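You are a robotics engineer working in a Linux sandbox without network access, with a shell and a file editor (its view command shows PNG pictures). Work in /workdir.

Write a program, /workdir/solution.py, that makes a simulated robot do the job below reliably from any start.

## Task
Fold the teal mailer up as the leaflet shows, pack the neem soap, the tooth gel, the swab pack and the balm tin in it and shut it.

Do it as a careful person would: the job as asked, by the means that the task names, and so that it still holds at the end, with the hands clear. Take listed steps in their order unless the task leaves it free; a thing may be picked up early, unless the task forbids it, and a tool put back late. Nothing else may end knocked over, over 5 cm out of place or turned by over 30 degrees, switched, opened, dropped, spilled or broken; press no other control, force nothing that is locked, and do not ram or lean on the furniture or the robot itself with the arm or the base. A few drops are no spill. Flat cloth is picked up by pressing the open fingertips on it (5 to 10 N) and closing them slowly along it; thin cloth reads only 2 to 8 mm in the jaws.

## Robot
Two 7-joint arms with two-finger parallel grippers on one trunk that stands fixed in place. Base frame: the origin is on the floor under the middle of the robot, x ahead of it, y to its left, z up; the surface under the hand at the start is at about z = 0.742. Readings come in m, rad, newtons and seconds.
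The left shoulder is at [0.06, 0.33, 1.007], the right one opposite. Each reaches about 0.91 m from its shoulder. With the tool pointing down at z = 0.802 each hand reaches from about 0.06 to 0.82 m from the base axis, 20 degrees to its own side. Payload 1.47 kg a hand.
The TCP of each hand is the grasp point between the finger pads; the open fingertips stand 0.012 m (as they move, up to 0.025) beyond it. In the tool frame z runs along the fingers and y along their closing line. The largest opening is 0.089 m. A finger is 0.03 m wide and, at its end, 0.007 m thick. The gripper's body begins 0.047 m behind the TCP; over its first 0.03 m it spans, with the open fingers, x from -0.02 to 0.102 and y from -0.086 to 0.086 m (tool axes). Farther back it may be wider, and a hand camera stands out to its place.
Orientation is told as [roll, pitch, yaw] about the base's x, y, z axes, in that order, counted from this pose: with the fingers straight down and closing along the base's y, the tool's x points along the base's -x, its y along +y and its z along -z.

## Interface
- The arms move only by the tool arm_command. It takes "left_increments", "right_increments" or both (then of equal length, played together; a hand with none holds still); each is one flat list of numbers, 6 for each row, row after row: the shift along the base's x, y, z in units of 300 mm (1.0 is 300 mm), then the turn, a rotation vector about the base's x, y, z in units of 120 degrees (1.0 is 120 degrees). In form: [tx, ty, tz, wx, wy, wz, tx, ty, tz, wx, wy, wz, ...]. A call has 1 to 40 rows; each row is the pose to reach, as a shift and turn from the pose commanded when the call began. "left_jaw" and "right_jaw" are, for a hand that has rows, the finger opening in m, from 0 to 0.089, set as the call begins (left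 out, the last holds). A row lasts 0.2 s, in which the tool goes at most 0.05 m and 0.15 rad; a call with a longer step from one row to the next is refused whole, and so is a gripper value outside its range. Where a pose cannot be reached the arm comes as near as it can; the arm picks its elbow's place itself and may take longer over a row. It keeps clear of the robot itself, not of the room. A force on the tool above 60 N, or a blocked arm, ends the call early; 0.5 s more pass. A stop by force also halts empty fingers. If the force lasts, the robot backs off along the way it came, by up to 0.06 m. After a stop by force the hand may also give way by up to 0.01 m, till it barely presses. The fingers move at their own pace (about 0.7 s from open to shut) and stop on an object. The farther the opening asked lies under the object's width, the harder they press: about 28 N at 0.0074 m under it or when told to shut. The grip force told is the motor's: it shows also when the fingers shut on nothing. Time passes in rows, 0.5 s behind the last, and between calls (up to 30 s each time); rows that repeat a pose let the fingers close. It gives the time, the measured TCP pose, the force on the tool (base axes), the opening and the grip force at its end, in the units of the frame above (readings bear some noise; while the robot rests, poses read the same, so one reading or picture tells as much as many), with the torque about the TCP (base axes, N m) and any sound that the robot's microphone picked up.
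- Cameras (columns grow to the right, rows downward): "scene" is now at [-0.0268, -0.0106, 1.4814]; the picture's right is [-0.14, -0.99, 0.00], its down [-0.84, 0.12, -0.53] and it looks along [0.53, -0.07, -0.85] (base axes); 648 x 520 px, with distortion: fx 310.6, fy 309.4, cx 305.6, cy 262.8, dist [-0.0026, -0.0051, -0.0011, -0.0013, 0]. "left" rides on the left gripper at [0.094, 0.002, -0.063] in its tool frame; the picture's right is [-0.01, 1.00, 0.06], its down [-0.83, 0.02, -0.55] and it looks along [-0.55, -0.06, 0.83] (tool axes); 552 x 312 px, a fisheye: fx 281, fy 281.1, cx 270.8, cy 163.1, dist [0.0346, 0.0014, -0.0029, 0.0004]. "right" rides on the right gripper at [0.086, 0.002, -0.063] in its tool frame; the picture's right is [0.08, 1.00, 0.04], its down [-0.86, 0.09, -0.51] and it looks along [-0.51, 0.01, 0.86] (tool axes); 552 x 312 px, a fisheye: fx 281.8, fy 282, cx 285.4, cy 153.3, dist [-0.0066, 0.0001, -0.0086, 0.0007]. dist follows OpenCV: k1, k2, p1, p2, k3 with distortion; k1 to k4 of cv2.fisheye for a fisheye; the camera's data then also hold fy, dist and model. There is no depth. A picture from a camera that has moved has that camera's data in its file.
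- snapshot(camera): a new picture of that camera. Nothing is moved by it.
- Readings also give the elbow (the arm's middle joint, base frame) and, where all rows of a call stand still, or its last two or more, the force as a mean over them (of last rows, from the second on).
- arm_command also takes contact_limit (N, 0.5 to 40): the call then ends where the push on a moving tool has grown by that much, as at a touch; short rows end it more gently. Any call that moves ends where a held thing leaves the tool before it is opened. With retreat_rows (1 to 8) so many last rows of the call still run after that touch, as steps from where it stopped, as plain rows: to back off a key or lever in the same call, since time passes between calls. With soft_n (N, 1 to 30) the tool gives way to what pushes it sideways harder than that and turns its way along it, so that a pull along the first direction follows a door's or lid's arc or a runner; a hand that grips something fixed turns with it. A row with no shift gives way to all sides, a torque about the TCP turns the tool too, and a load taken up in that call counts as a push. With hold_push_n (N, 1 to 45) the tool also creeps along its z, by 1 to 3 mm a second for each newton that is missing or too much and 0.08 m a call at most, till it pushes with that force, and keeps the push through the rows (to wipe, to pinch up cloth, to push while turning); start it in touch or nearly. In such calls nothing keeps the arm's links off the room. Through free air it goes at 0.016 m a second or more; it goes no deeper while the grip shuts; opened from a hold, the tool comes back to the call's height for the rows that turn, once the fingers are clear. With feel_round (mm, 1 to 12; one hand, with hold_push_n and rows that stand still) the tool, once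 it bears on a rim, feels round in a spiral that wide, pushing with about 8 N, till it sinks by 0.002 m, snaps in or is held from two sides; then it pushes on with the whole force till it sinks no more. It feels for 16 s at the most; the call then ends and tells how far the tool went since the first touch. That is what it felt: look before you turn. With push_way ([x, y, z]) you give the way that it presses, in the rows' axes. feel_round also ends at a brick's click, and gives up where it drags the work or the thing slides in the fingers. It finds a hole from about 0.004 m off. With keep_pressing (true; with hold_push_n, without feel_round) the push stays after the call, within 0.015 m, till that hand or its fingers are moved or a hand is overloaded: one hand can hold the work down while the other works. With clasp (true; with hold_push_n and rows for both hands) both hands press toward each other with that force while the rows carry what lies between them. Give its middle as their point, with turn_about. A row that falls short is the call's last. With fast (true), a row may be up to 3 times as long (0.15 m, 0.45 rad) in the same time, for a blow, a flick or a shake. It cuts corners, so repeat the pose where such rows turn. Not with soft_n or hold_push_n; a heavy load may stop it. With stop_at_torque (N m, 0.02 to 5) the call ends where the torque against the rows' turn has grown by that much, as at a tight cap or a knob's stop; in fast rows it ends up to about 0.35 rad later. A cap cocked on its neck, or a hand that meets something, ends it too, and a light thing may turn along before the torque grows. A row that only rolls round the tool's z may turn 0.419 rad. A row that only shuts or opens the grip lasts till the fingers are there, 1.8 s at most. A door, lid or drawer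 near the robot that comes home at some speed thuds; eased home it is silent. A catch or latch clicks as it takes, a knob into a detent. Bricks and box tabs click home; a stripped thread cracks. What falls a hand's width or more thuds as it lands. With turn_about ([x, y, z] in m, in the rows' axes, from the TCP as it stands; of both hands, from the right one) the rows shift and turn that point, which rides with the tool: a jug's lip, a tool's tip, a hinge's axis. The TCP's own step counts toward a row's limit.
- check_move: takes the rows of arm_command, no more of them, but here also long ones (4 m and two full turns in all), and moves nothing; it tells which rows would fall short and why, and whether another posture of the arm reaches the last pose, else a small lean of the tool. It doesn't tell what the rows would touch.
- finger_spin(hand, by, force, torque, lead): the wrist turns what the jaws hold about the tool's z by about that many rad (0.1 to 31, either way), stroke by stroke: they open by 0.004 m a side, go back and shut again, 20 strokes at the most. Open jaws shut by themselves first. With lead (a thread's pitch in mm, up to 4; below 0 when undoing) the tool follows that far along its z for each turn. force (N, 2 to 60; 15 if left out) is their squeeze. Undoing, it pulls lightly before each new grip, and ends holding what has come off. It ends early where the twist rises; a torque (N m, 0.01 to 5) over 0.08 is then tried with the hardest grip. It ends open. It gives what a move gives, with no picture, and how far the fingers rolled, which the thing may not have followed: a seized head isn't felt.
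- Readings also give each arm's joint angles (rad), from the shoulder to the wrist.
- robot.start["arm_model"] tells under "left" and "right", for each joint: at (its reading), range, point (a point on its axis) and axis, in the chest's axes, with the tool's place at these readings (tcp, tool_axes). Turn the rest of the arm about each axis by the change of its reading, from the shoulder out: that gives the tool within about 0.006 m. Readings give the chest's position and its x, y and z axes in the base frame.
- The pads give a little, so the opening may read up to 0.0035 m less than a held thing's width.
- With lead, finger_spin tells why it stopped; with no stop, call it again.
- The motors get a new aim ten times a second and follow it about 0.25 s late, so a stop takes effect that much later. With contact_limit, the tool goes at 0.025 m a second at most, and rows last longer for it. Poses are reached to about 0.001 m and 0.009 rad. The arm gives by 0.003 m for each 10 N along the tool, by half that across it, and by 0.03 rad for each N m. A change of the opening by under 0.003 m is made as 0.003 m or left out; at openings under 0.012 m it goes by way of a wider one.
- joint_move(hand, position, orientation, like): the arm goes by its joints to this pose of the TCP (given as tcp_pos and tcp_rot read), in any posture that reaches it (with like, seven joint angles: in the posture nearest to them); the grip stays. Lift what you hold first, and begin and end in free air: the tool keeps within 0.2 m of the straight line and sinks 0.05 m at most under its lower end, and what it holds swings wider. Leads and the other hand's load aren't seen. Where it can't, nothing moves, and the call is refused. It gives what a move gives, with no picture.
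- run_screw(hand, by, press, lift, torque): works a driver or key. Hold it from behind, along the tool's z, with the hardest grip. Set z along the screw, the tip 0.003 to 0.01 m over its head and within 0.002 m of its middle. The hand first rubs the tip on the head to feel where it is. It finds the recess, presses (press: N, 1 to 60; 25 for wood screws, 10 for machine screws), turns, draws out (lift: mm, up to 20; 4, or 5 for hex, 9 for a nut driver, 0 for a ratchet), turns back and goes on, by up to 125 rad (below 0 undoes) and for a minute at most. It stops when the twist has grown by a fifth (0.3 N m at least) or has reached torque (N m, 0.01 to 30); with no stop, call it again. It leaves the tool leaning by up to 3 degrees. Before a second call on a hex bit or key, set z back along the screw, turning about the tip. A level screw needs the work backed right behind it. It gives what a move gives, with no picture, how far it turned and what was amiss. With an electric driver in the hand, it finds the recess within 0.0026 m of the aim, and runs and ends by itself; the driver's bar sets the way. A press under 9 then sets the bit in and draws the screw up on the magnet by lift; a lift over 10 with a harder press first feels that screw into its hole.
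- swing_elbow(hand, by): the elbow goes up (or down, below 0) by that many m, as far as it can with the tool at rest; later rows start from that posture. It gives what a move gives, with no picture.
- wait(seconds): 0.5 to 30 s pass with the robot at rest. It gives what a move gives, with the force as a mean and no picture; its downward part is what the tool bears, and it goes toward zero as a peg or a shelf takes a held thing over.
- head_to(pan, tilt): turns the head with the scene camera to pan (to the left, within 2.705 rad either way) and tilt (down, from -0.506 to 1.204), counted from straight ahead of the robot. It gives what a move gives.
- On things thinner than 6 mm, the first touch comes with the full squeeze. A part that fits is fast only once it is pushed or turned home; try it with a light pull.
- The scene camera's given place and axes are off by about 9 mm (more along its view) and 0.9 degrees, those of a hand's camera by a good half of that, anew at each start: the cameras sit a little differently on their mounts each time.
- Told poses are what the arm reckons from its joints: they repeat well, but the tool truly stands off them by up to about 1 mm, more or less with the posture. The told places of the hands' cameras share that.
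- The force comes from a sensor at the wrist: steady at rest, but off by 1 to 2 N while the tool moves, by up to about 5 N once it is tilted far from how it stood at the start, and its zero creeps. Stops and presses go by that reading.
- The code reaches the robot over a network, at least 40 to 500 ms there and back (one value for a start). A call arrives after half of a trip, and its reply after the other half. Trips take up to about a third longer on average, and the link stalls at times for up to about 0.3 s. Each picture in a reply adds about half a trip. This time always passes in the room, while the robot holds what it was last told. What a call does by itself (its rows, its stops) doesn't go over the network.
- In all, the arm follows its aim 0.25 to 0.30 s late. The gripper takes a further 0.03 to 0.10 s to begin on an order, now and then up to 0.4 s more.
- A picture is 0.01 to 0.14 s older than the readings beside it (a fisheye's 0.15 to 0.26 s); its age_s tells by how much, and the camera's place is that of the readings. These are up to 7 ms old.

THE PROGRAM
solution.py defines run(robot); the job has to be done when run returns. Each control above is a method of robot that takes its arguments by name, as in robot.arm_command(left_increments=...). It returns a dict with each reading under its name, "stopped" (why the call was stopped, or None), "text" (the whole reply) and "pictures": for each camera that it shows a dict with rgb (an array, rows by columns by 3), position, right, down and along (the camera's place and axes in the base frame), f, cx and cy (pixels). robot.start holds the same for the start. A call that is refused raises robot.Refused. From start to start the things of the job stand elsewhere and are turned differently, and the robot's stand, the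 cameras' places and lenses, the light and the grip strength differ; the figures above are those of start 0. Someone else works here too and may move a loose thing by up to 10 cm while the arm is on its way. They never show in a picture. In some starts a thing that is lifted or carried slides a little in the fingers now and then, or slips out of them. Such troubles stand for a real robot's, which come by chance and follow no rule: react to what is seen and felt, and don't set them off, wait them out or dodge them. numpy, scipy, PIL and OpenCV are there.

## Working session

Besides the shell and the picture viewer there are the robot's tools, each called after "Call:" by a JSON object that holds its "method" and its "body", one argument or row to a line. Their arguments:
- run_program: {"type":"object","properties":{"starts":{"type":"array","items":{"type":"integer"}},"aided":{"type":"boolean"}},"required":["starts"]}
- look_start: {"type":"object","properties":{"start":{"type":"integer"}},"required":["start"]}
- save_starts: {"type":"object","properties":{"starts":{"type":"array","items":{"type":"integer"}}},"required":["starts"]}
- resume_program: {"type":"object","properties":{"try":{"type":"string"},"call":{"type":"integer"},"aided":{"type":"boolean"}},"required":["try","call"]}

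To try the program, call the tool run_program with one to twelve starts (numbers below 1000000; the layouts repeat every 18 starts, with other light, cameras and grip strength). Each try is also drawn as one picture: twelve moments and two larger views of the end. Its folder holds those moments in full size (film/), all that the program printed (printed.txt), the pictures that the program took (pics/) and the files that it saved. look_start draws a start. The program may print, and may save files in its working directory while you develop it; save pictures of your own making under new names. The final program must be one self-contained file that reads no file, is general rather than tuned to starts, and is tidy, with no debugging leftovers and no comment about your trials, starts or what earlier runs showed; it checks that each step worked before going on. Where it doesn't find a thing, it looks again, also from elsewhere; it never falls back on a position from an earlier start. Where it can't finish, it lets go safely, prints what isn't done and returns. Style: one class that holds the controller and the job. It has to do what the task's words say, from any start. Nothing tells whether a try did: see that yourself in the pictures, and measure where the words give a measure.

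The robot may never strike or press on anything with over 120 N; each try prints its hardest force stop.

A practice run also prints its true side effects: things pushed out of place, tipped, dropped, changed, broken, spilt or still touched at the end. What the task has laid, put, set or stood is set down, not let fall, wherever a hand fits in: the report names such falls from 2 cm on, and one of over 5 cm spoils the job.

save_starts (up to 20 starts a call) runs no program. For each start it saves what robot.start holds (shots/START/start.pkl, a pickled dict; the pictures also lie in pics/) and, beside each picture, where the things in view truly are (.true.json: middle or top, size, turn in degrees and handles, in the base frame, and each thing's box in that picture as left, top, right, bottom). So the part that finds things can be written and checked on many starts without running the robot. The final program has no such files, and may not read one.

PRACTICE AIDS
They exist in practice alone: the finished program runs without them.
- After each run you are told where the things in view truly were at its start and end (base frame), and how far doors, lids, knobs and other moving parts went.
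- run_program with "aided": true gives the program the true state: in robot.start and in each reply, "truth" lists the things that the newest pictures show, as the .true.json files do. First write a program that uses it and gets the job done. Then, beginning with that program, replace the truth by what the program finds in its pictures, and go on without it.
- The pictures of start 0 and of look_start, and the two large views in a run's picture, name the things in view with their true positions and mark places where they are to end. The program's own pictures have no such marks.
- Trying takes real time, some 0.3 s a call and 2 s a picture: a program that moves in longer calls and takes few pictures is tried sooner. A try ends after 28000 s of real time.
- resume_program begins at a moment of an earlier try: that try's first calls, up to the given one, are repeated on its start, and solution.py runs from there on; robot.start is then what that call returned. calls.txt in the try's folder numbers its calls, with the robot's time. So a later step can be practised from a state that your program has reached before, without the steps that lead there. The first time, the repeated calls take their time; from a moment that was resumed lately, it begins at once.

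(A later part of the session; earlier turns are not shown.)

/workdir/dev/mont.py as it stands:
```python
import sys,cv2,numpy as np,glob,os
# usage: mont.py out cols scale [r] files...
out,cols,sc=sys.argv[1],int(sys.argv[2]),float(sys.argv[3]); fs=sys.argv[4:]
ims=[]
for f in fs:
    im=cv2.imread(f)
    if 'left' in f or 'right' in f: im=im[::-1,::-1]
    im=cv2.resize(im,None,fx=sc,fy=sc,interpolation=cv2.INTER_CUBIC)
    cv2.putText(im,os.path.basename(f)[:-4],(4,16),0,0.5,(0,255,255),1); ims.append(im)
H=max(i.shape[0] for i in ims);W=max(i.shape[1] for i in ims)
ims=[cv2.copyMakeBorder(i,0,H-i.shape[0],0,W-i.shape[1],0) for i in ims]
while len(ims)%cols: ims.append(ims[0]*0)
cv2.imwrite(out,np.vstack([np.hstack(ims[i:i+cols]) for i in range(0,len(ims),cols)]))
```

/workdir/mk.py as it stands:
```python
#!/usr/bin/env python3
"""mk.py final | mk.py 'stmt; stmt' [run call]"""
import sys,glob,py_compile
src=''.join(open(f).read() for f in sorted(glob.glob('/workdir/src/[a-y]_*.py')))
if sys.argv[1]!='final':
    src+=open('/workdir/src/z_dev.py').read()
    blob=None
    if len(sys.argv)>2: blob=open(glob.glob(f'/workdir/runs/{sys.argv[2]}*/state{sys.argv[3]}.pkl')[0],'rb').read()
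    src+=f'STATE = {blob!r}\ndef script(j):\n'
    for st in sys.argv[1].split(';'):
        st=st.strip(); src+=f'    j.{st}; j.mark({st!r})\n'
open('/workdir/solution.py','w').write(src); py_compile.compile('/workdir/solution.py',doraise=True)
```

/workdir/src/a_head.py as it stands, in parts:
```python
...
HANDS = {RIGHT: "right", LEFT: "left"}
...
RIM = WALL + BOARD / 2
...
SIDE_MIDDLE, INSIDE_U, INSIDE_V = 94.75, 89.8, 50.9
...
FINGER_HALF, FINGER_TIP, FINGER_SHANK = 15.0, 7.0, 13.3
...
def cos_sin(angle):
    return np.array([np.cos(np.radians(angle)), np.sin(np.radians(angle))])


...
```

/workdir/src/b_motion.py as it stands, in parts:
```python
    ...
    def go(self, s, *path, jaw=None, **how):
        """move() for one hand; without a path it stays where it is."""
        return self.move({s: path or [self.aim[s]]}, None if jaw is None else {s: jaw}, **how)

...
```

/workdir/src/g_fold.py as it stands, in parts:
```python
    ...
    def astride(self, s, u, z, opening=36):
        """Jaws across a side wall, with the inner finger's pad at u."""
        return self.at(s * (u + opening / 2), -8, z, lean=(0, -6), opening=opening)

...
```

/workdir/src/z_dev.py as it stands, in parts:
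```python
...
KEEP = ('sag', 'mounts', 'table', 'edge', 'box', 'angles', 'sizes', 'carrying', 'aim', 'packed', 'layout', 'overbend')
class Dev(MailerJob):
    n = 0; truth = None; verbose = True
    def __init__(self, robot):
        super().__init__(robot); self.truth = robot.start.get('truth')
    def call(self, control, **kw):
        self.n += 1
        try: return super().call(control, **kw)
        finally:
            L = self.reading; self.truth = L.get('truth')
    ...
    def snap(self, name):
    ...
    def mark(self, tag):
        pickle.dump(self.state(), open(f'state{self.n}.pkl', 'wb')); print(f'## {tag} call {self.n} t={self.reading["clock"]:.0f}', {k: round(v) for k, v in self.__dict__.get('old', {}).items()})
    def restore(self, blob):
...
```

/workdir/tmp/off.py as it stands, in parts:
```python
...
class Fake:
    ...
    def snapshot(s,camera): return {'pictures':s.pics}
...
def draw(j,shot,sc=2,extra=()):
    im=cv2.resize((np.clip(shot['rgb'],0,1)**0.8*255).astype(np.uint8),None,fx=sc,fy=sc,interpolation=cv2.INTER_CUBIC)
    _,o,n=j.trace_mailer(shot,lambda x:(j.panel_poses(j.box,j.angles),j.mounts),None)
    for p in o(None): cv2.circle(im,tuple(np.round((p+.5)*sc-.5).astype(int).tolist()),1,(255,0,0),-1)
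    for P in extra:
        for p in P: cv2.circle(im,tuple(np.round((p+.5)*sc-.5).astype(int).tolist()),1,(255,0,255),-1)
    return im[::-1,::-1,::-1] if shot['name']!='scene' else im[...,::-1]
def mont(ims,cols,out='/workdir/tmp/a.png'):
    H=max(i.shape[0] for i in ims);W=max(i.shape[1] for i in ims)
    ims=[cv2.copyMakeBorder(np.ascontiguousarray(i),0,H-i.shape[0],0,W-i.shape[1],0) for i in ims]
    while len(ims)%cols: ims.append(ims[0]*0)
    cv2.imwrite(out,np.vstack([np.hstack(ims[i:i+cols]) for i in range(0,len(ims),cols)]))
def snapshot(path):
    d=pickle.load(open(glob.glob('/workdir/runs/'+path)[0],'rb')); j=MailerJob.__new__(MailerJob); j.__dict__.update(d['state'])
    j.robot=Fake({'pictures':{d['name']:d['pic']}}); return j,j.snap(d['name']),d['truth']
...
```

```bash
cd /workdir; for k in 0 14; do ./lg 051_start$k | grep -A200 "## attempt(j.fold_back" | sed -E 's/ M\[-?[0-2],-?[0-2],[123]\]y-?[01]t0//; s/:[0-9]+ / /' | grep -E "locate|roll_side|latch|press_top.*(=|click)|right_back.*=|FAIL|again|^##" | cut -c1-170; done
```

```text
## attempt(j.fold_back) call 162 t=323 {'FW': 84, 'Rfe': -10, 'Lfe': -10, 'Low': 0, 'Lwt': 1, 'Liw': 1, 'Rwg': 2, 'BW': 92, 'LID': 2, 'TUCK': 2, 'Lbe': -25, 'Rbe': -25}
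  locate 164 [402.1   0] -0.2 95 err [ 1.1 -0] 0.8 [93] 
  locate 168 [403.    1] 0.2 72/72 err [ 1.  -0] 0.2 [92] 
  locate 185 [469.8   1] -0.2 79/77/76/77/75/73/78/76/73/80/77/76/77/75/73/78/76/74 err [ 0.8 -0] -0.2 [87, 85, 90] 
## attempt(j.fold_ears,1) call 185 t=391 {'FW': 85, 'Rfe': 88, 'Lfe': -10, 'Low': 0, 'Lwt': 1, 'Liw': 1, 'Rwg': 2, 'BW': 86, 'LID': 2, 'TUCK': 2, 'Lbe': -25, 'Rbe': 92}
  locate 187 [470.4   1] 0.1 92 err [ 1.4 -0] 0.1 [87] 
  locate 191 [471.9   1] 0.5 70/70 err [0.9 0] 0.5 [86] 
  locate 208 [469.7  -0] -0.3 77/74/73/76/73/71/77/74/72/77/74/73/76/73/71/77/75/72 err [ 0.7 -0] -0.3 [86, -8, 90] 
the left ears do not stand in; trying again
  locate 216 [470.   -0] -0.0 91 err [ 1.  -0] -0.0 [86] 
  locate 220 [470.8  -0] 0.3 70/69 err [0.8 0] 0.3 [85] 
  locate 237 [469.4  -0] 0.1 77/74/73/75/72/70/76/73/71/77/74/73/75/72/70/76/73/71 err [ 1.4 -0] 0.1 [85, 89, 93] 
## attempt(j.fold_ears,-1) call 237 t=531 {'FW': 85, 'Rfe': 88, 'Lfe': 91, 'Low': 0, 'Lwt': 1, 'Liw': 1, 'Rwg': 2, 'BW': 86, 'LID': 2, 'TUCK': 2, 'Lbe': 94, 'Rbe': 92}
  locate 239 [470.   -0] 0.4 90 err [ 2.  -0] 0.4 [85] 
  locate 243 [470.9  -0] 0.8 70/70 err [ 0.9 -0] 0.8 [84] 
## take_front(1) call 244 t=548 {'FW': 87, 'Rfe': 88, 'Lfe': 91, 'Low': 0, 'Lwt': 1, 'Liw': 1, 'Rwg': 2, 'BW': 84, 'LID': 2, 'TUCK': 2, 'Lbe': 94, 'Rbe': 92}
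247 right_back L[-100,69,105]w0g22 BW=90
## right_back(-1) call 248 t=561 {'FW': 87, 'Rfe': 88, 'Lfe': 91, 'Low': 0, 'Lwt': 1, 'Liw': 1, 'Rwg': 2, 'BW': 90, 'LID': 2, 'TUCK': 2, 'Lbe': 94, 'Rbe': 92}
## raise_side(-1) call 254 t=581 {'FW': 87, 'Rfe': 88, 'Lfe': 91, 'Low': 46, 'Lwt': 10, 'Liw': 1, 'Rwg': 2, 'BW': 90, 'LID': 2, 'TUCK': 2, 'Lbe': 94, 'Rbe': 92, 'Row': 1}
255 roll_side L[-217,-8,61]w36g0 
256 roll_side L[-123,-8,92]F[-1,0,0]w36g0 Liw=3 Low=86 Lwt=13
257 roll_side L[-89,-7,52]F[0,1,2]w36g1 Liw=11 Lwt=85
258 roll_side L[-90,-8,18]F[1,0,2]w36g1 Lbe=90 Liw=53 Low=89 Lwt=98
## roll_side(-1) call 258 t=593 {'FW': 87, 'Rfe': 88, 'Lfe': 91, 'Low': 89, 'Lwt': 98, 'Liw': 53, 'Rwg': 2, 'BW': 90, 'LID': 2, 'TUCK': 2, 'Lbe': 90, 'Rbe': 92, 'Row': 1}
259 latch L[-89,-8,16]F[0,-4,9]w22g14 R[28,-54,24]F[1,-1,7]w3g25 Liw=64 Lwt=96
260 latch L[-92,-8,16]F[3,-5,18]w16g18 Liw=94 Lwt=76
261 latch L[-95,-7,14]F[1,-1,7]w9g28 Liw=109 Lwt=71
262 latch L[-95,-7,14]F[-5,-6,18]w9g28 Liw=106 Low=90 Lwt=74
## latch(-1) call 262 t=602 {'FW': 87, 'Rfe': 88, 'Lfe': 91, 'Low': 90, 'Lwt': 74, 'Liw': 106, 'Rwg': 2, 'BW': 90, 'LID': 2, 'TUCK': 2, 'Lbe': 90, 'Rbe': 92, 'Row': 1}
263 press_top L[-95,-8,11]w24g0 Liw=103 Lwt=76
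266 press_top L[-91,-5,52]F[-3,-5,25]w0g22 Liw=87 Lwt=94 heard: click, click
  locate 275 [471.1   0] -0.4 75/62/57/60/76/63/56/58 err [ 1.1 -0] -0.4 [90, 90, 90, 90] 
## press_top(-1) call 275 t=622 {'FW': 87, 'Rfe': 88, 'Lfe': 91, 'Low': 90, 'Lwt': 94, 'Liw': 87, 'Rwg': 2, 'BW': 90, 'LID': 2, 'TUCK': 2, 'Lbe': 90, 'Rbe': 92, 'Row': 1}
  locate 277 [471.8   2] 0.0 89 err [1.8 1] 0.0 [90] 
  locate 281 [472.7   1] 0.7 62/62 err [ 1.7 -0] 0.7 [90] 
## take_front(-1) call 282 t=637 {'FW': 87, 'Rfe': 88, 'Lfe': 91, 'Low': 90, 'Lwt': 94, 'Liw': 87, 'Rwg': 2, 'BW': 90, 'LID': 2, 'TUCK': 2, 'Lbe': 90, 'Rbe': 92, 'Row': 1
## raise_side(1) call 287 t=650 {'FW': 87, 'Rfe': 90, 'Lfe': 91, 'Low': 90, 'Lwt': 94, 'Liw': 87, 'Rwg': 2, 'BW': 90, 'LID': 2, 'TUCK': 2, 'Lbe': 90, 'Rbe': 92, 'Row': 46
288 roll_side R[218,-7,62]w36g0 M[-1,0,2]y-1t1 
289 roll_side R[123,-8,93]F[1,-1,0]w36g0 M[-1,0,2]y-1t1 Riw=3 Row=86 Rwt=13
290 roll_side R[90,-7,52]F[0,0,2]w36g1 M[-1,0,1]y-1t1 Riw=11 Rwt=87
291 roll_side R[91,-8,18]F[-1,0,2]w36g1 Rbe=90 Riw=54 Row=89 Rwt=98
## roll_side(1) call 291 t=662 {'FW': 87, 'Rfe': 90, 'Lfe': 91, 'Low': 90, 'Lwt': 94, 'Liw': 87, 'Rwg': 2, 'BW': 90, 'LID': 2, 'TUCK': 2, 'Lbe': 90, 'Rbe': 90, 'Row': 89,
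292 latch L[-30,-53,25]F[0,0,6]w3g25 R[89,-8,16]F[-1,-3,8]w23g14 Riw=63 Rwt=97
293 latch R[95,-7,14]F[-3,-5,15]w10g27 Riw=108 Rwt=72
294 latch R[95,-7,14]F[-2,-2,7]w10g28 
295 latch R[95,-7,14]F[4,-7,18]w10g27 Riw=105 Rwt=75
## latch(1) call 295 t=671 {'FW': 87, 'Rfe': 90, 'Lfe': 91, 'Low': 90, 'Lwt': 94, 'Liw': 87, 'Rwg': 2, 'BW': 90, 'LID': 2, 'TUCK': 2, 'Lbe': 90, 'Rbe': 90, 'Row': 89, 'Ri
296 press_top R[94,-7,11]F[0,-1,0]w24g0 Riw=102 Rwt=77
299 press_top R[92,-5,52]F[3,-6,25]w0g22 Riw=87 Row=90 Rwt=94 heard: click, click
300 press_top R[229,-0,120]w0g21 M[0,0,2]y-1t2 FW=89
  locate 308 [470.4  -0] -1.0 75/58/51/54/75/58/51/54 err [ 1.4 -0] -0.0 [90, 90, 90, 90] 
## press_top(1) call 308 t=692 {'FW': 89, 'Rfe': 90, 'Lfe': 91, 'Low': 90, 'Lwt': 94, 'Liw': 87, 'Rwg': 2, 'BW': 90, 'LID': 2, 'TUCK': 2, 'Lbe': 90, 'Rbe': 90, 'Row': 90,
## end call 308 t=692 {'FW': 89, 'Rfe': 90, 'Lfe': 91, 'Low': 90, 'Lwt': 94, 'Liw': 87, 'Rwg': 2, 'BW': 90, 'LID': 2, 'TUCK': 2, 'Lbe': 90, 'Rbe': 90, 'Row': 90, 'Riw': 8
## attempt(j.fold_back) call 180 t=317 {'FW': 85, 'Rfe': -12, 'Lfe': -12, 'Low': 0, 'Lwt': 1, 'Liw': 1, 'Lbe': -34, 'Rwg': 0, 'BW': 158, 'LID': 2, 'TUCK': 2, 'Rbe': -34}
  locate 182 [404.1  -0] -0.6 92 err [1.1 0] 0.4 [96] 
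  locate 186 [405.3  -0] -0.8 67/67 err [1.3 0] 0.2 [95] 
  locate 203 [440.2  -0] 0.4 81/78/76/80/77/75/79/76/74/81/78/76/80/77/75/79/76/74 err [ 0.2 -0] 0.4 [88, 88, 91] 
## attempt(j.fold_ears,1) call 203 t=378 {'FW': 86, 'Rfe': 89, 'Lfe': -12, 'Low': 0, 'Lwt': 1, 'Liw': 1, 'Lbe': -34, 'Rwg': 0, 'BW': 87, 'LID': 2, 'TUCK': 2, 'Rbe': 92}
  locate 205 [440.7   0] 0.4 94 err [0.7 0] 0.4 [88] 
  locate 209 [441.2   0] 0.4 71/70 err [1.2 0] 0.4 [88] 
  locate 226 [440.2   0] 0.2 78/75/73/77/74/72/77/73/71/78/75/73/77/74/72/77/73/71 err [ 0.2 -0] 0.2 [86, 86, 91] 
## attempt(j.fold_ears,-1) call 226 t=439 {'FW': 86, 'Rfe': 89, 'Lfe': 88, 'Low': 0, 'Lwt': 1, 'Liw': 1, 'Lbe': 92, 'Rwg': 0, 'BW': 86, 'LID': 2, 'TUCK': 2, 'Rbe': 92}
  locate 228 [440.7   0] 0.2 92 err [ 0.7 -0] 0.2 [87] 
  locate 232 [441.5   0] 0.3 66/66 err [ 0.5 -0] 0.3 [86] 
## take_front(1) call 233 t=454 {'FW': 86, 'Rfe': 89, 'Lfe': 88, 'Low': 0, 'Lwt': 1, 'Liw': 1, 'Lbe': 92, 'Rwg': 0, 'BW': 86, 'LID': 2, 'TUCK': 2, 'Rbe': 92}
236 right_back L[-100,69,105]w0g23 BW=89
## right_back(-1) call 237 t=468 {'FW': 86, 'Rfe': 89, 'Lfe': 88, 'Low': 0, 'Lwt': 1, 'Liw': 1, 'Lbe': 92, 'Rwg': 0, 'BW': 89, 'LID': 2, 'TUCK': 2, 'Rbe': 92}
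## raise_side(-1) call 243 t=487 {'FW': 86, 'Rfe': 89, 'Lfe': 90, 'Low': 45, 'Lwt': 10, 'Liw': 1, 'Lbe': 92, 'Rwg': 0, 'BW': 89, 'LID': 2, 'TUCK': 2, 'Rbe': 92, 'Row': 1}
244 roll_side L[-217,-7,61]w36g0 R[30,-53,25]F[0,-1,7]w3g25 
245 roll_side L[-122,-7,92]w36g0 Liw=4 Low=87 Lwt=13
246 roll_side L[-89,-6,52]F[0,0,2]w36g0 Liw=10 Lwt=86
247 roll_side L[-88,-6,21]F[2,0,5]w38g1 Lbe=89 Liw=60 Low=89 Lwt=98
## roll_side(-1) call 247 t=498 {'FW': 86, 'Rfe': 89, 'Lfe': 90, 'Low': 89, 'Lwt': 98, 'Liw': 60, 'Lbe': 89, 'Rwg': 0, 'BW': 89, 'LID': 2, 'TUCK': 2, 'Rbe': 92, 'Row': 1}
248 latch L[-85,-6,22]F[3,-5,19]w32g25 
249 latch L[-85,-6,22]F[8,-8,27]w32g25 
250 latch L[-85,-6,22]F[10,-5,18]w31g25 
251 latch L[-85,-6,22]F[4,-10,32]w32g25 
## latch(-1) call 251 t=506 {'FW': 86, 'Rfe': 89, 'Lfe': 90, 'Low': 89, 'Lwt': 98, 'Liw': 60, 'Lbe': 89, 'Rwg': 0, 'BW': 89, 'LID': 2, 'TUCK': 2, 'Rbe': 92, 'Row': 1}
253 press_top L[-94,-8,52]F[-1,-3,10]w24g0 R[28,-53,24]F[3,-3,2]w3g25 Lfe=86 Liw=45 Low=62 Lwt=72 stopped in row 2 (left hand): the held thing left the tool; the commande
254 press_top L[-95,-10,57]w24g0 R[28,-53,25]F[-1,-2,5]w3g25 Liw=41 Low=60
255 press_top L[-95,-9,55]w0g20 Liw=43 Low=48 Lwt=76
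256 press_top L[-91,-8,52]F[-7,-13,40]w0g22 Lbe=108 Lfe=106 Liw=56 Low=54 Lwt=65
257 press_top L[-230,-1,114]w0g20 Lfe=88 Lwt=58
  locate 265 [441.    0] 0.0 59/77/60/57/59/77/58/58 err [-0.  -0] 0.0 [88, 50, 35, 56] 
FAILED the left wall did not lock ['  File "solution.py", line 1130, in run', '         ~~~~~~^^^', "    j.press_top(-1); j.mark('press_top(-1)')", '  File "solution.py",
## end call 265 t=525 {'FW': 86, 'Rfe': 89, 'Lfe': 88, 'Low': 50, 'Lwt': 58, 'Liw': 34, 'Lbe': 92, 'Rwg': 0, 'BW': 89, 'LID': 2, 'TUCK': 2, 'Rbe': 92, 'Row': 1}
```

```bash
cd /workdir && cat > src/z_exp.py <<'E'
class Exp:
    def ex(self, s):
        def arc(angle):
            c, n = cos_sin(angle)
            along = np.interp(angle, (0, 90), (42, 31.5))
            return self.astride(s, 96.5 + FINGER_TIP - along * n + 1.5 * c, RIM + along * c + 1.5 * n)
        self.go(s, self.astride(s, 200, 62), jaw=36)
        self.go(s, self.astride(s, 167, 62), self.astride(s, 137, 85), arc(0), step=15, hold=2)
        self.go(s, *map(arc, range(10, 91, 10)), hold=2)
        self.go(s, self.astride(s, 72, 46), self.astride(s, 73, 18), step=5, hold=2)
        self.snap(HANDS[s]); self.snap('scene')
        self.go(s, self.astride(s, 68, 24), step=5, hold=2)
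        self.snap(HANDS[s])
        self.go(s, self.astride(s, 64, 10, 44), jaw=44, step=5, hold=2)
        self.snap(HANDS[s])
E
python3 - <<'E'
s=open('/workdir/mk.py').read()
s=s.replace("src+=open('/workdir/src/z_dev.py').read()","src+=open('/workdir/src/z_exp.py').read()+open('/workdir/src/z_dev.py').read()")
open('/workdir/mk.py','w').write(s)
s=open('/workdir/src/z_dev.py').read()
s=s.replace("class Dev(MailerJob)","class Dev(Exp, MailerJob)").replace(""", {k: round(v) for k, v in self.__dict__.get('old', {}).items()})""",")")
open('/workdir/src/z_dev.py','w').write(s)
E
cat > lf <<'E'
#!/bin/bash
./lg $1 ${2:-1} | sed -E 's/ M\[-?[0-2],-?[0-2],[123]\]y-?[01]t0//; s/:[0-9]+ / /' | grep -E "=|NEAR|locate|FAIL|click|stop|M\[|good|Error|again|^runs"; tail -1 $(ls -d runs/${1:-*}* | sort | tail -1)/log.txt
E
cat > la <<'E'
#!/bin/bash
./lg $1 ${2:-1} | sed -E 's/ M\[-?[0-2],-?[0-2],[123]\]y-?[01]t0//; s/:[0-9]+ / /'
E
chmod +x la; ./mk.py 'ex(-1)' 051_start14 243
```

```text
(no output)
```

Call:
{"method": "resume_program", "body": {
  "try": "051_start14",
  "call": 243,
  "aided": true
}}

```text
start 14: the program ran to its end; ended at 503 s after 10 calls; force stops 0; side effects: parcel front is still touched; parcel left inner is still touched; picture: runs/052_start14/film.png
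truly, at the start (base frame, m): teal mailer middle [0.453, -0.065, 0.732], turned -63.0 degrees; neem soap middle [0.355, -0.4, 0.741], turned -89.0 degrees; teal mailer inside top [0.457, -0.063, 0.734], turned -63.0 degrees; tooth gel middle [0.536, 0.314, 0.741], turned -144.0 degrees; swab pack middle [0.545, -0.289, 0.74], turned 166.0 degrees; balm tin middle [0.349, 0.164, 0.739], turned 13.0 degrees; teal mailer left back ear middle [0.468, 0.074, 0.732], turned to 0.0 degrees (shut 90.0, open 0.0); teal mailer right front ear middle [0.439, -0.204, 0.732], turned to -0.0 degrees (shut 90.0, open 0.0); teal mailer left inner wall middle [0.373, 0.094, 0.732], turned to 0.0 degrees (shut 90.0, open 0.0); teal mailer left wall top middle [0.385, 0.07, 0.732], turned to 0.0 degrees (shut 90.0, open 0.0); teal mailer left outer wall middle [0.398, 0.045, 0.732], turned to -0.0 degrees (shut 90.0, open 0.0); teal mailer left lid wing middle [0.543, 0.098, 0.732], turned to 0.0 degrees (shut 90.0, open 0.0); teal mailer right outer wall middle [0.509, -0.175, 0.732], turned to -0.0 degrees (shut 90.0, open 0.0); teal mailer right wall top middle [0.521, -0.199, 0.732], turned to 0.0 degrees (shut 90.0, open 0.0); teal mailer front wall middle [0.385, -0.099, 0.732], turned to -0.0 degrees (shut 90.0, open 0.0); teal mailer right inner wall middle [0.533, -0.224, 0.732], turned to 0.0 degrees (shut 90.0, open 0.0)
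truly, at the end (base frame, m): teal mailer middle [0.441, -0.001, 0.732], turned -90.0 degrees; neem soap middle [0.412, -0.412, 0.741], turned -90.0 degrees; teal mailer inside top [0.445, -0.001, 0.734], turned -90.0 degrees; tooth gel middle [0.534, 0.332, 0.741], turned -144.0 degrees; balm tin middle [0.424, 0.338, 0.739], turned 13.0 degrees; teal mailer left inner wall middle [0.441, 0.079, 0.76], turned to 50.4 degrees (shut 90.0, open 0.0); teal mailer left outer wall middle [0.441, 0.098, 0.757], turned to 88.4 degrees (shut 90.0, open 0.0); teal mailer left wall top middle [0.441, 0.095, 0.781], turned to 97.7 degrees (shut 90.0, open 0.0); teal mailer left front ear middle [0.409, 0.095, 0.757], turned to 89.3 degrees (shut 90.0, open 0.0); teal mailer front wall middle [0.387, -0.001, 0.756], turned to 86.7 degrees (shut 90.0, open 0.0); teal mailer right front ear middle [0.409, -0.096, 0.757], turned to 88.6 degrees (shut 90.0, open 0.0); teal mailer left lid wing middle [0.495, 0.104, 0.833], turned to 0.3 degrees (shut 90.0, open 0.0); teal mailer right back ear middle [0.471, -0.095, 0.756], turned to 91.6 degrees (shut 90.0, open 0.0); teal mailer right outer wall middle [0.44, -0.124, 0.733], turned to 1.0 degrees (shut 90.0, open 0.0); teal mailer back wall middle [0.494, -0.001, 0.757], turned to 88.8 degrees (shut 90.0, open 0.0); teal mailer right wall top middle [0.44, -0.152, 0.733], turned to 0.9 degrees (shut 90.0, open 0.0)
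truly, parts that move: teal mailer left back ear turns from 90 (shut) to 0 (open) degrees: 0 at the start, -65.1 to 159 on the way, 89.3 at the end; teal mailer right front ear turns from 90 (shut) to 0 (open) degrees: -0 at the start, -27.9 to 152.7 on the way, 88.6 at the end; teal mailer left inner wall turns from 90 (shut) to 0 (open) degrees: 0 at the start, 0 to 60.1 on the way, 50.4 at the end; teal mailer left wall top turns from 90 (shut) to 0 (open) degrees: 0 at the start, -0.2 to 98.6 on the way, 97.7 at the end; teal mailer left outer wall turns from 90 (shut) to 0 (open) degrees: -0 at the start, -0 to 90.6 on the way, 88.4 at the end; teal mailer left lid wing turns from 90 (shut) to 0 (open) degrees: 0 at the start, 0 to 0.5 on the way, 0.3 at the end; teal mailer right outer wall turns from 90 (shut) to 0 (open) degrees: -0 at the start, -0 to 8.6 on the way, 1 at the end; teal mailer right wall top turns from 90 (shut) to 0 (open) degrees: 0 at the start, 0 to 1 on the way, 0.9 at the end
```

```bash
cd /workdir; ./la; ls runs/052_start14/pics; python3 dev/mont.py tmp/a.png 2 1.4 $(ls runs/052_start14/pics/*left.png | tail -3)
```

```text
292_left.json
292_left.png
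293_scene.json
293_scene.png
295_left.json
295_left.png
297_left.json
297_left.pngls: cannot access 'runs/1*': No such file or directory
tail: cannot open '/log.txt' for reading: No such file or directory
```

View /workdir/tmp/a.png

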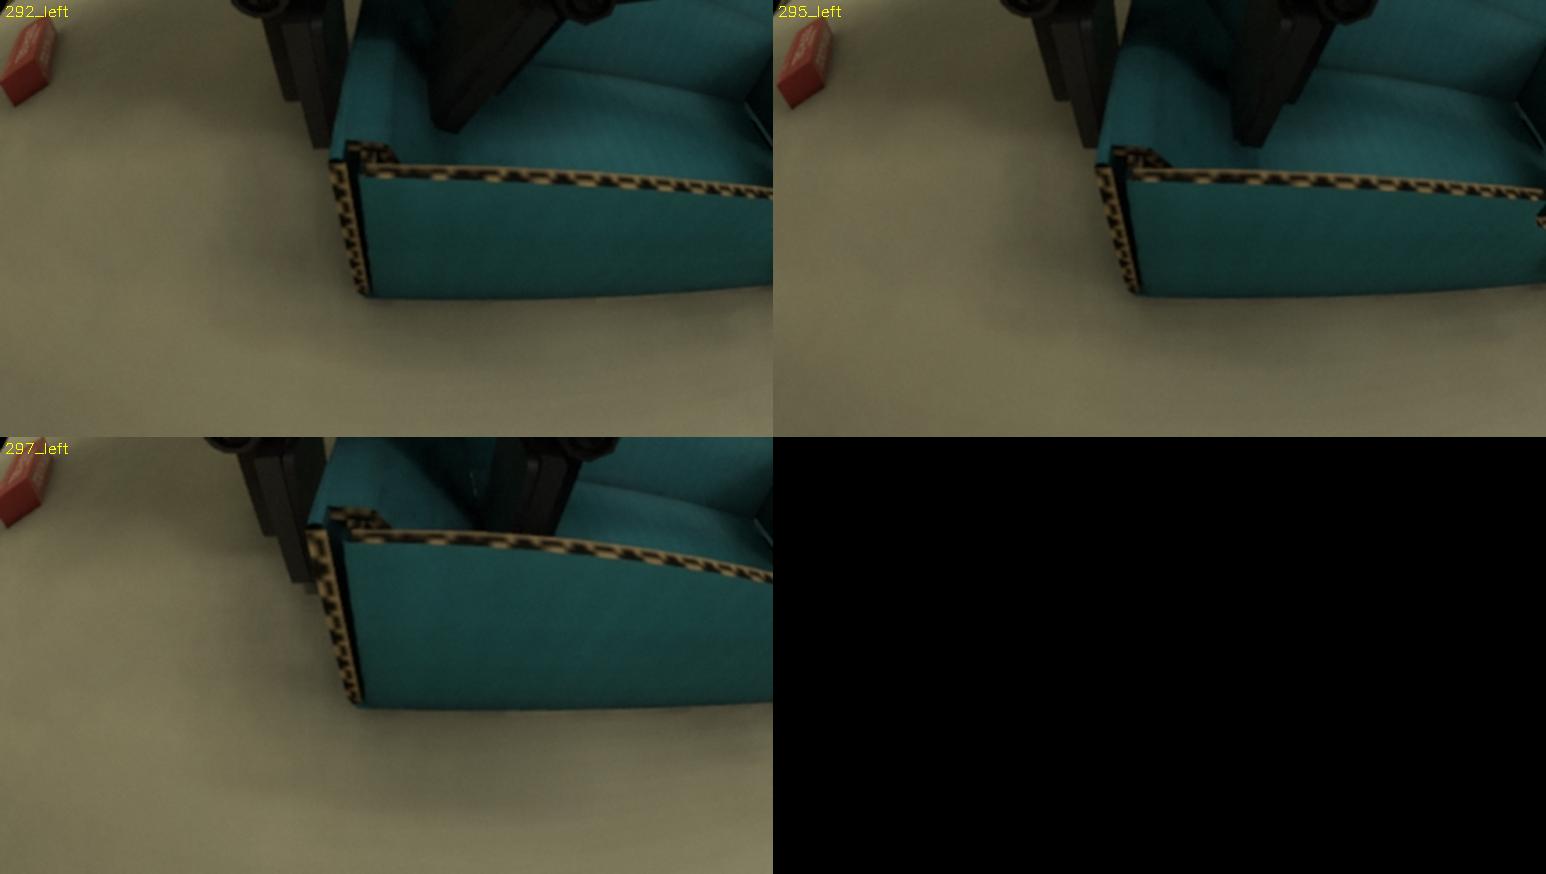

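```bash
cd /workdir && sed -i 's|./lg $1 ${2:-1}|./lg "${1:-0}" ${2:-1}|; s|runs/${1:-\*}\*|runs/${1:-}*|' la lf && sed -i 's|"${1:-0}"|"${1:-[0-9]}"|' la lf; ./la; cat >> src/z_exp.py <<'E'
    def pinch(self, s):
        for w, z in ((34, 9), (26, 9), (18, 9)):
            self.go(s, self.astride(s, 101 - w, z, w), jaw=w, hold=3)
        self.go(s, self.astride(s, INSIDE_U + 1, 10, 10), jaw=0, hold=4)
        self.snap(HANDS[s])
        self.go(s, self.astride(s, INSIDE_U, 4, 10), hold=10)
E
sed -i '/self.snap(HANDS\[s\]); self.snap/d' src/z_exp.py
./mk.py 'ex(-1); pinch(-1); press_top(-1); take_front(-1); raise_side(1); ex(1); pinch(1); press_top(1)' 051_start14 243
```

```text
runs/052_start14
244 ex L[-218,-8,61]w36g0 R[30,-53,24]F[1,-2,8]w3g25 BW=89 FW=87 Low=45 Lwt=10 Rbe=92 Rfe=89
245 ex L[-123,-7,92]w36g0 R[30,-53,24]F[1,-1,7]w3g26 Lbe=92 Lfe=89 Liw=3 Low=86 Lwt=13
246 ex L[-90,-7,52]F[1,0,2]w36g0 R[30,-53,24]F[1,-2,7]w3g25 Liw=10 Lwt=87
247 ex L[-87,-6,22]F[4,0,7]w38g3 Lbe=89 Liw=60 Low=89 Lwt=99
250 ex L[-86,-8,24]F[0,0,2]w36g0 Liw=48 Lwt=97
252 ex L[-86,-8,10]F[0,0,1]w44g0 Liw=50
## ex(-1) call 253 t=503
## end call 253 t=503
```

Call:
{"method": "resume_program", "body": {
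  "try": "051_start14",
  "call": 243,
  "aided": true
}}

```text
start 14: the program ran to its end; ended at 598 s after 66 calls; force stops 0; side effects: none; picture: runs/053_start14/film.png
truly, at the start (base frame, m): teal mailer middle [0.453, -0.065, 0.732], turned -63.0 degrees; neem soap middle [0.355, -0.4, 0.741], turned -89.0 degrees; teal mailer inside top [0.457, -0.063, 0.734], turned -63.0 degrees; tooth gel middle [0.536, 0.314, 0.741], turned -144.0 degrees; swab pack middle [0.545, -0.289, 0.74], turned 166.0 degrees; balm tin middle [0.349, 0.164, 0.739], turned 13.0 degrees; teal mailer left back ear middle [0.468, 0.074, 0.732], turned to 0.0 degrees (shut 90.0, open 0.0); teal mailer right front ear middle [0.439, -0.204, 0.732], turned to -0.0 degrees (shut 90.0, open 0.0); teal mailer left inner wall middle [0.373, 0.094, 0.732], turned to 0.0 degrees (shut 90.0, open 0.0); teal mailer left wall top middle [0.385, 0.07, 0.732], turned to 0.0 degrees (shut 90.0, open 0.0); teal mailer left outer wall middle [0.398, 0.045, 0.732], turned to -0.0 degrees (shut 90.0, open 0.0); teal mailer left lid wing middle [0.543, 0.098, 0.732], turned to 0.0 degrees (shut 90.0, open 0.0); teal mailer right outer wall middle [0.509, -0.175, 0.732], turned to -0.0 degrees (shut 90.0, open 0.0); teal mailer right wall top middle [0.521, -0.199, 0.732], turned to 0.0 degrees (shut 90.0, open 0.0); teal mailer front wall middle [0.385, -0.099, 0.732], turned to -0.0 degrees (shut 90.0, open 0.0); teal mailer right inner wall middle [0.533, -0.224, 0.732], turned to 0.0 degrees (shut 90.0, open 0.0)
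truly, at the end (base frame, m): teal mailer middle [0.442, -0.001, 0.732], turned -90.0 degrees; neem soap middle [0.412, -0.412, 0.741], turned -90.0 degrees; teal mailer inside top [0.446, -0.001, 0.734], turned -90.0 degrees; tooth gel middle [0.534, 0.332, 0.741], turned -144.0 degrees; swab pack middle [0.503, -0.341, 0.74], turned 166.0 degrees; balm tin middle [0.424, 0.338, 0.739], turned 13.0 degrees; teal mailer right lid wing middle [0.495, -0.105, 0.833], turned to 0.2 degrees (shut 90.0, open 0.0); teal mailer left lid wing middle [0.495, 0.104, 0.833], turned to 0.3 degrees (shut 90.0, open 0.0); teal mailer right wall top middle [0.441, -0.096, 0.781], turned to 92.5 degrees (shut 90.0, open 0.0); teal mailer left wall top middle [0.442, 0.095, 0.781], turned to 92.5 degrees (shut 90.0, open 0.0); teal mailer right outer wall middle [0.441, -0.099, 0.757], turned to 89.4 degrees (shut 90.0, open 0.0); teal mailer left outer wall middle [0.442, 0.098, 0.757], turned to 89.4 degrees (shut 90.0, open 0.0); teal mailer right inner wall middle [0.441, -0.092, 0.757], turned to 86.7 degrees (shut 90.0, open 0.0); teal mailer right back ear middle [0.472, -0.096, 0.756], turned to 89.4 degrees (shut 90.0, open 0.0); teal mailer right front ear middle [0.411, -0.096, 0.756], turned to 89.4 degrees (shut 90.0, open 0.0); teal mailer left inner wall middle [0.442, 0.091, 0.757], turned to 86.6 degrees (shut 90.0, open 0.0)
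truly, parts that move: teal mailer left back ear turns from 90 (shut) to 0 (open) degrees: 0 at the start, 0 to 92.2 on the way, 89.4 at the end; teal mailer right front ear turns from 90 (shut) to 0 (open) degrees: -0 at the start, -0 to 90.2 on the way, 89.4 at the end; teal mailer left inner wall turns from 90 (shut) to 0 (open) degrees: 0 at the start, 0 to 108.4 on the way, 86.6 at the end; teal mailer left wall top turns from 90 (shut) to 0 (open) degrees: 0 at the start, 0 to 98.6 on the way, 92.5 at the end; teal mailer left outer wall turns from 90 (shut) to 0 (open) degrees: -0 at the start, -0 to 90.6 on the way, 89.4 at the end; teal mailer left lid wing turns from 90 (shut) to 0 (open) degrees: 0 at the start, 0 to 0.3 on the way, 0.3 at the end; teal mailer right outer wall turns from 90 (shut) to 0 (open) degrees: -0 at the start, -0 to 90.6 on the way, 89.4 at the end; teal mailer right wall top turns from 90 (shut) to 0 (open) degrees: 0 at the start, 0 to 98.7 on the way, 92.5 at the end
```

```bash
cd /workdir; ./la | grep -E "ex |pinch|click|locate|FAIL|press_top.*=|^##"
```

```text
244 ex L[-217,-7,62]w36g0 R[30,-53,24]F[0,-1,7]w3g25 BW=89 FW=87 Low=45 Lwt=10 Rbe=92 Rfe=89
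245 ex L[-122,-7,92]w36g0 Lbe=92 Lfe=89 Liw=4 Low=87 Lwt=13
246 ex L[-89,-6,52]F[0,0,2]w36g0 Liw=10 Lwt=86
247 ex L[-87,-6,21]F[3,0,6]w38g2 Lbe=89 Liw=60 Low=89 Lwt=99
248 ex L[-86,-7,24]F[0,0,2]w36g1 Liw=47 Lwt=96
250 ex L[-85,-7,10]F[0,0,1]w44g1 Liw=50 Lwt=98
## ex(-1) call 251 t=501
252 pinch L[-83,-7,9]F[0,-1,1]w34g0 Liw=52
253 pinch L[-86,-7,8]F[3,0,0]w26g3 Liw=62
254 pinch L[-90,-7,9]F[3,0,0]w20g4 Liw=86 Lwt=81
255 pinch L[-96,-7,9]F[2,0,0]w9g24 R[28,-53,24]F[-2,0,5]w3g25 Liw=108 Lwt=72
257 pinch L[-95,-6,9]F[-6,-5,12]w9g24 
## pinch(-1) call 257 t=511
258 press_top L[-94,-7,12]w24g0 Liw=103 Lwt=76
261 press_top L[-93,-6,52]F[-6,-11,30]w0g22 Liw=87 Low=91 Lwt=94 heard: click, click
  locate 270 [440.1   0] 0.3 74/61/57/60/74/65/57/59 err [0.1 0] 0.3 [89, 90, 90, 90] 
## press_top(-1) call 270 t=529
  locate 272 [441.1   1] -0.0 91 err [1.1 1] -0.0 [90] 
  locate 276 [441.9   0] 0.2 64/64 err [0.9 0] 0.2 [90] 
## take_front(-1) call 277 t=542
## raise_side(1) call 282 t=554
283 ex R[218,-8,62]F[0,-1,0]w36g0 M[-1,1,2]y0t1 
284 ex R[122,-8,92]F[1,-1,0]w36g0 M[0,1,2]y0t1 Riw=3 Row=87 Rwt=14
285 ex R[89,-7,52]F[0,1,2]w36g1 M[0,1,2]y0t1 Riw=11 Rwt=87
286 ex R[88,-6,21]F[-3,1,6]w38g3 M[0,1,2]y0t1 Rbe=89 Riw=60 Row=89 Rwt=99
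287 ex R[85,-8,24]F[0,-1,2]w36g0 M[0,1,2]y0t1 Riw=46 Rwt=95
289 ex R[85,-8,10]F[0,-1,1]w44g2 M[0,1,2]y0t1 Riw=49 Rwt=98
## ex(1) call 290 t=569
291 pinch L[-30,-52,25]F[-1,-1,8]w3g25 R[83,-8,8]F[-1,-1,-2]w35g2 M[0,1,3]y0t2 FW=88 Riw=53
292 pinch R[88,-8,8]F[0,-1,0]w25g1 M[0,1,3]y0t2 Riw=75 Rwt=85
293 pinch R[91,-8,9]F[-2,-1,0]w20g4 M[0,1,3]y0t2 Riw=88 Rwt=80
294 pinch R[96,-8,9]F[-1,-1,-2]w9g17 M[1,1,3]y0t2 Riw=109 Rwt=71
296 pinch R[95,-7,8]F[6,-5,11]w9g18 M[0,1,2]y0t1 
## pinch(1) call 296 t=578
297 press_top R[94,-8,11]F[0,-1,0]w24g0 M[0,1,2]y0t1 Riw=104 Rwt=75
300 press_top R[93,-6,52]F[7,-9,30]w0g22 Rfe=90 Riw=87 Row=91 Rwt=94 heard: click, click
  locate 309 [442.5  -0] 0.4 74/59/54/56/74/59/54/56 err [0.5 0] 0.4 [90, 90, 90, 90] 
## press_top(1) call 309 t=598
## end call 309 t=598
```

```bash
cd /workdir && ls runs/051_start0/s20* && cat > tmp/t1.py <<'E'
import sys; sys.path.insert(0,'/workdir/tmp')
from off import *
ims=[]
for f in ('051_start0/s208_left.pkl','051_start0/s207_right.pkl','051_start0/s185_left.pkl','051_start0/s308_left.pkl'):
    j,shot,T=snapshot(f)
    ims.append(draw(j,shot,1.4))
mont(ims,2)
E
python3 tmp/t1.py
```

```text
runs/051_start0/s206_scene.pkl
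runs/051_start0/s207_right.pkl
runs/051_start0/s208_left.pkl
```

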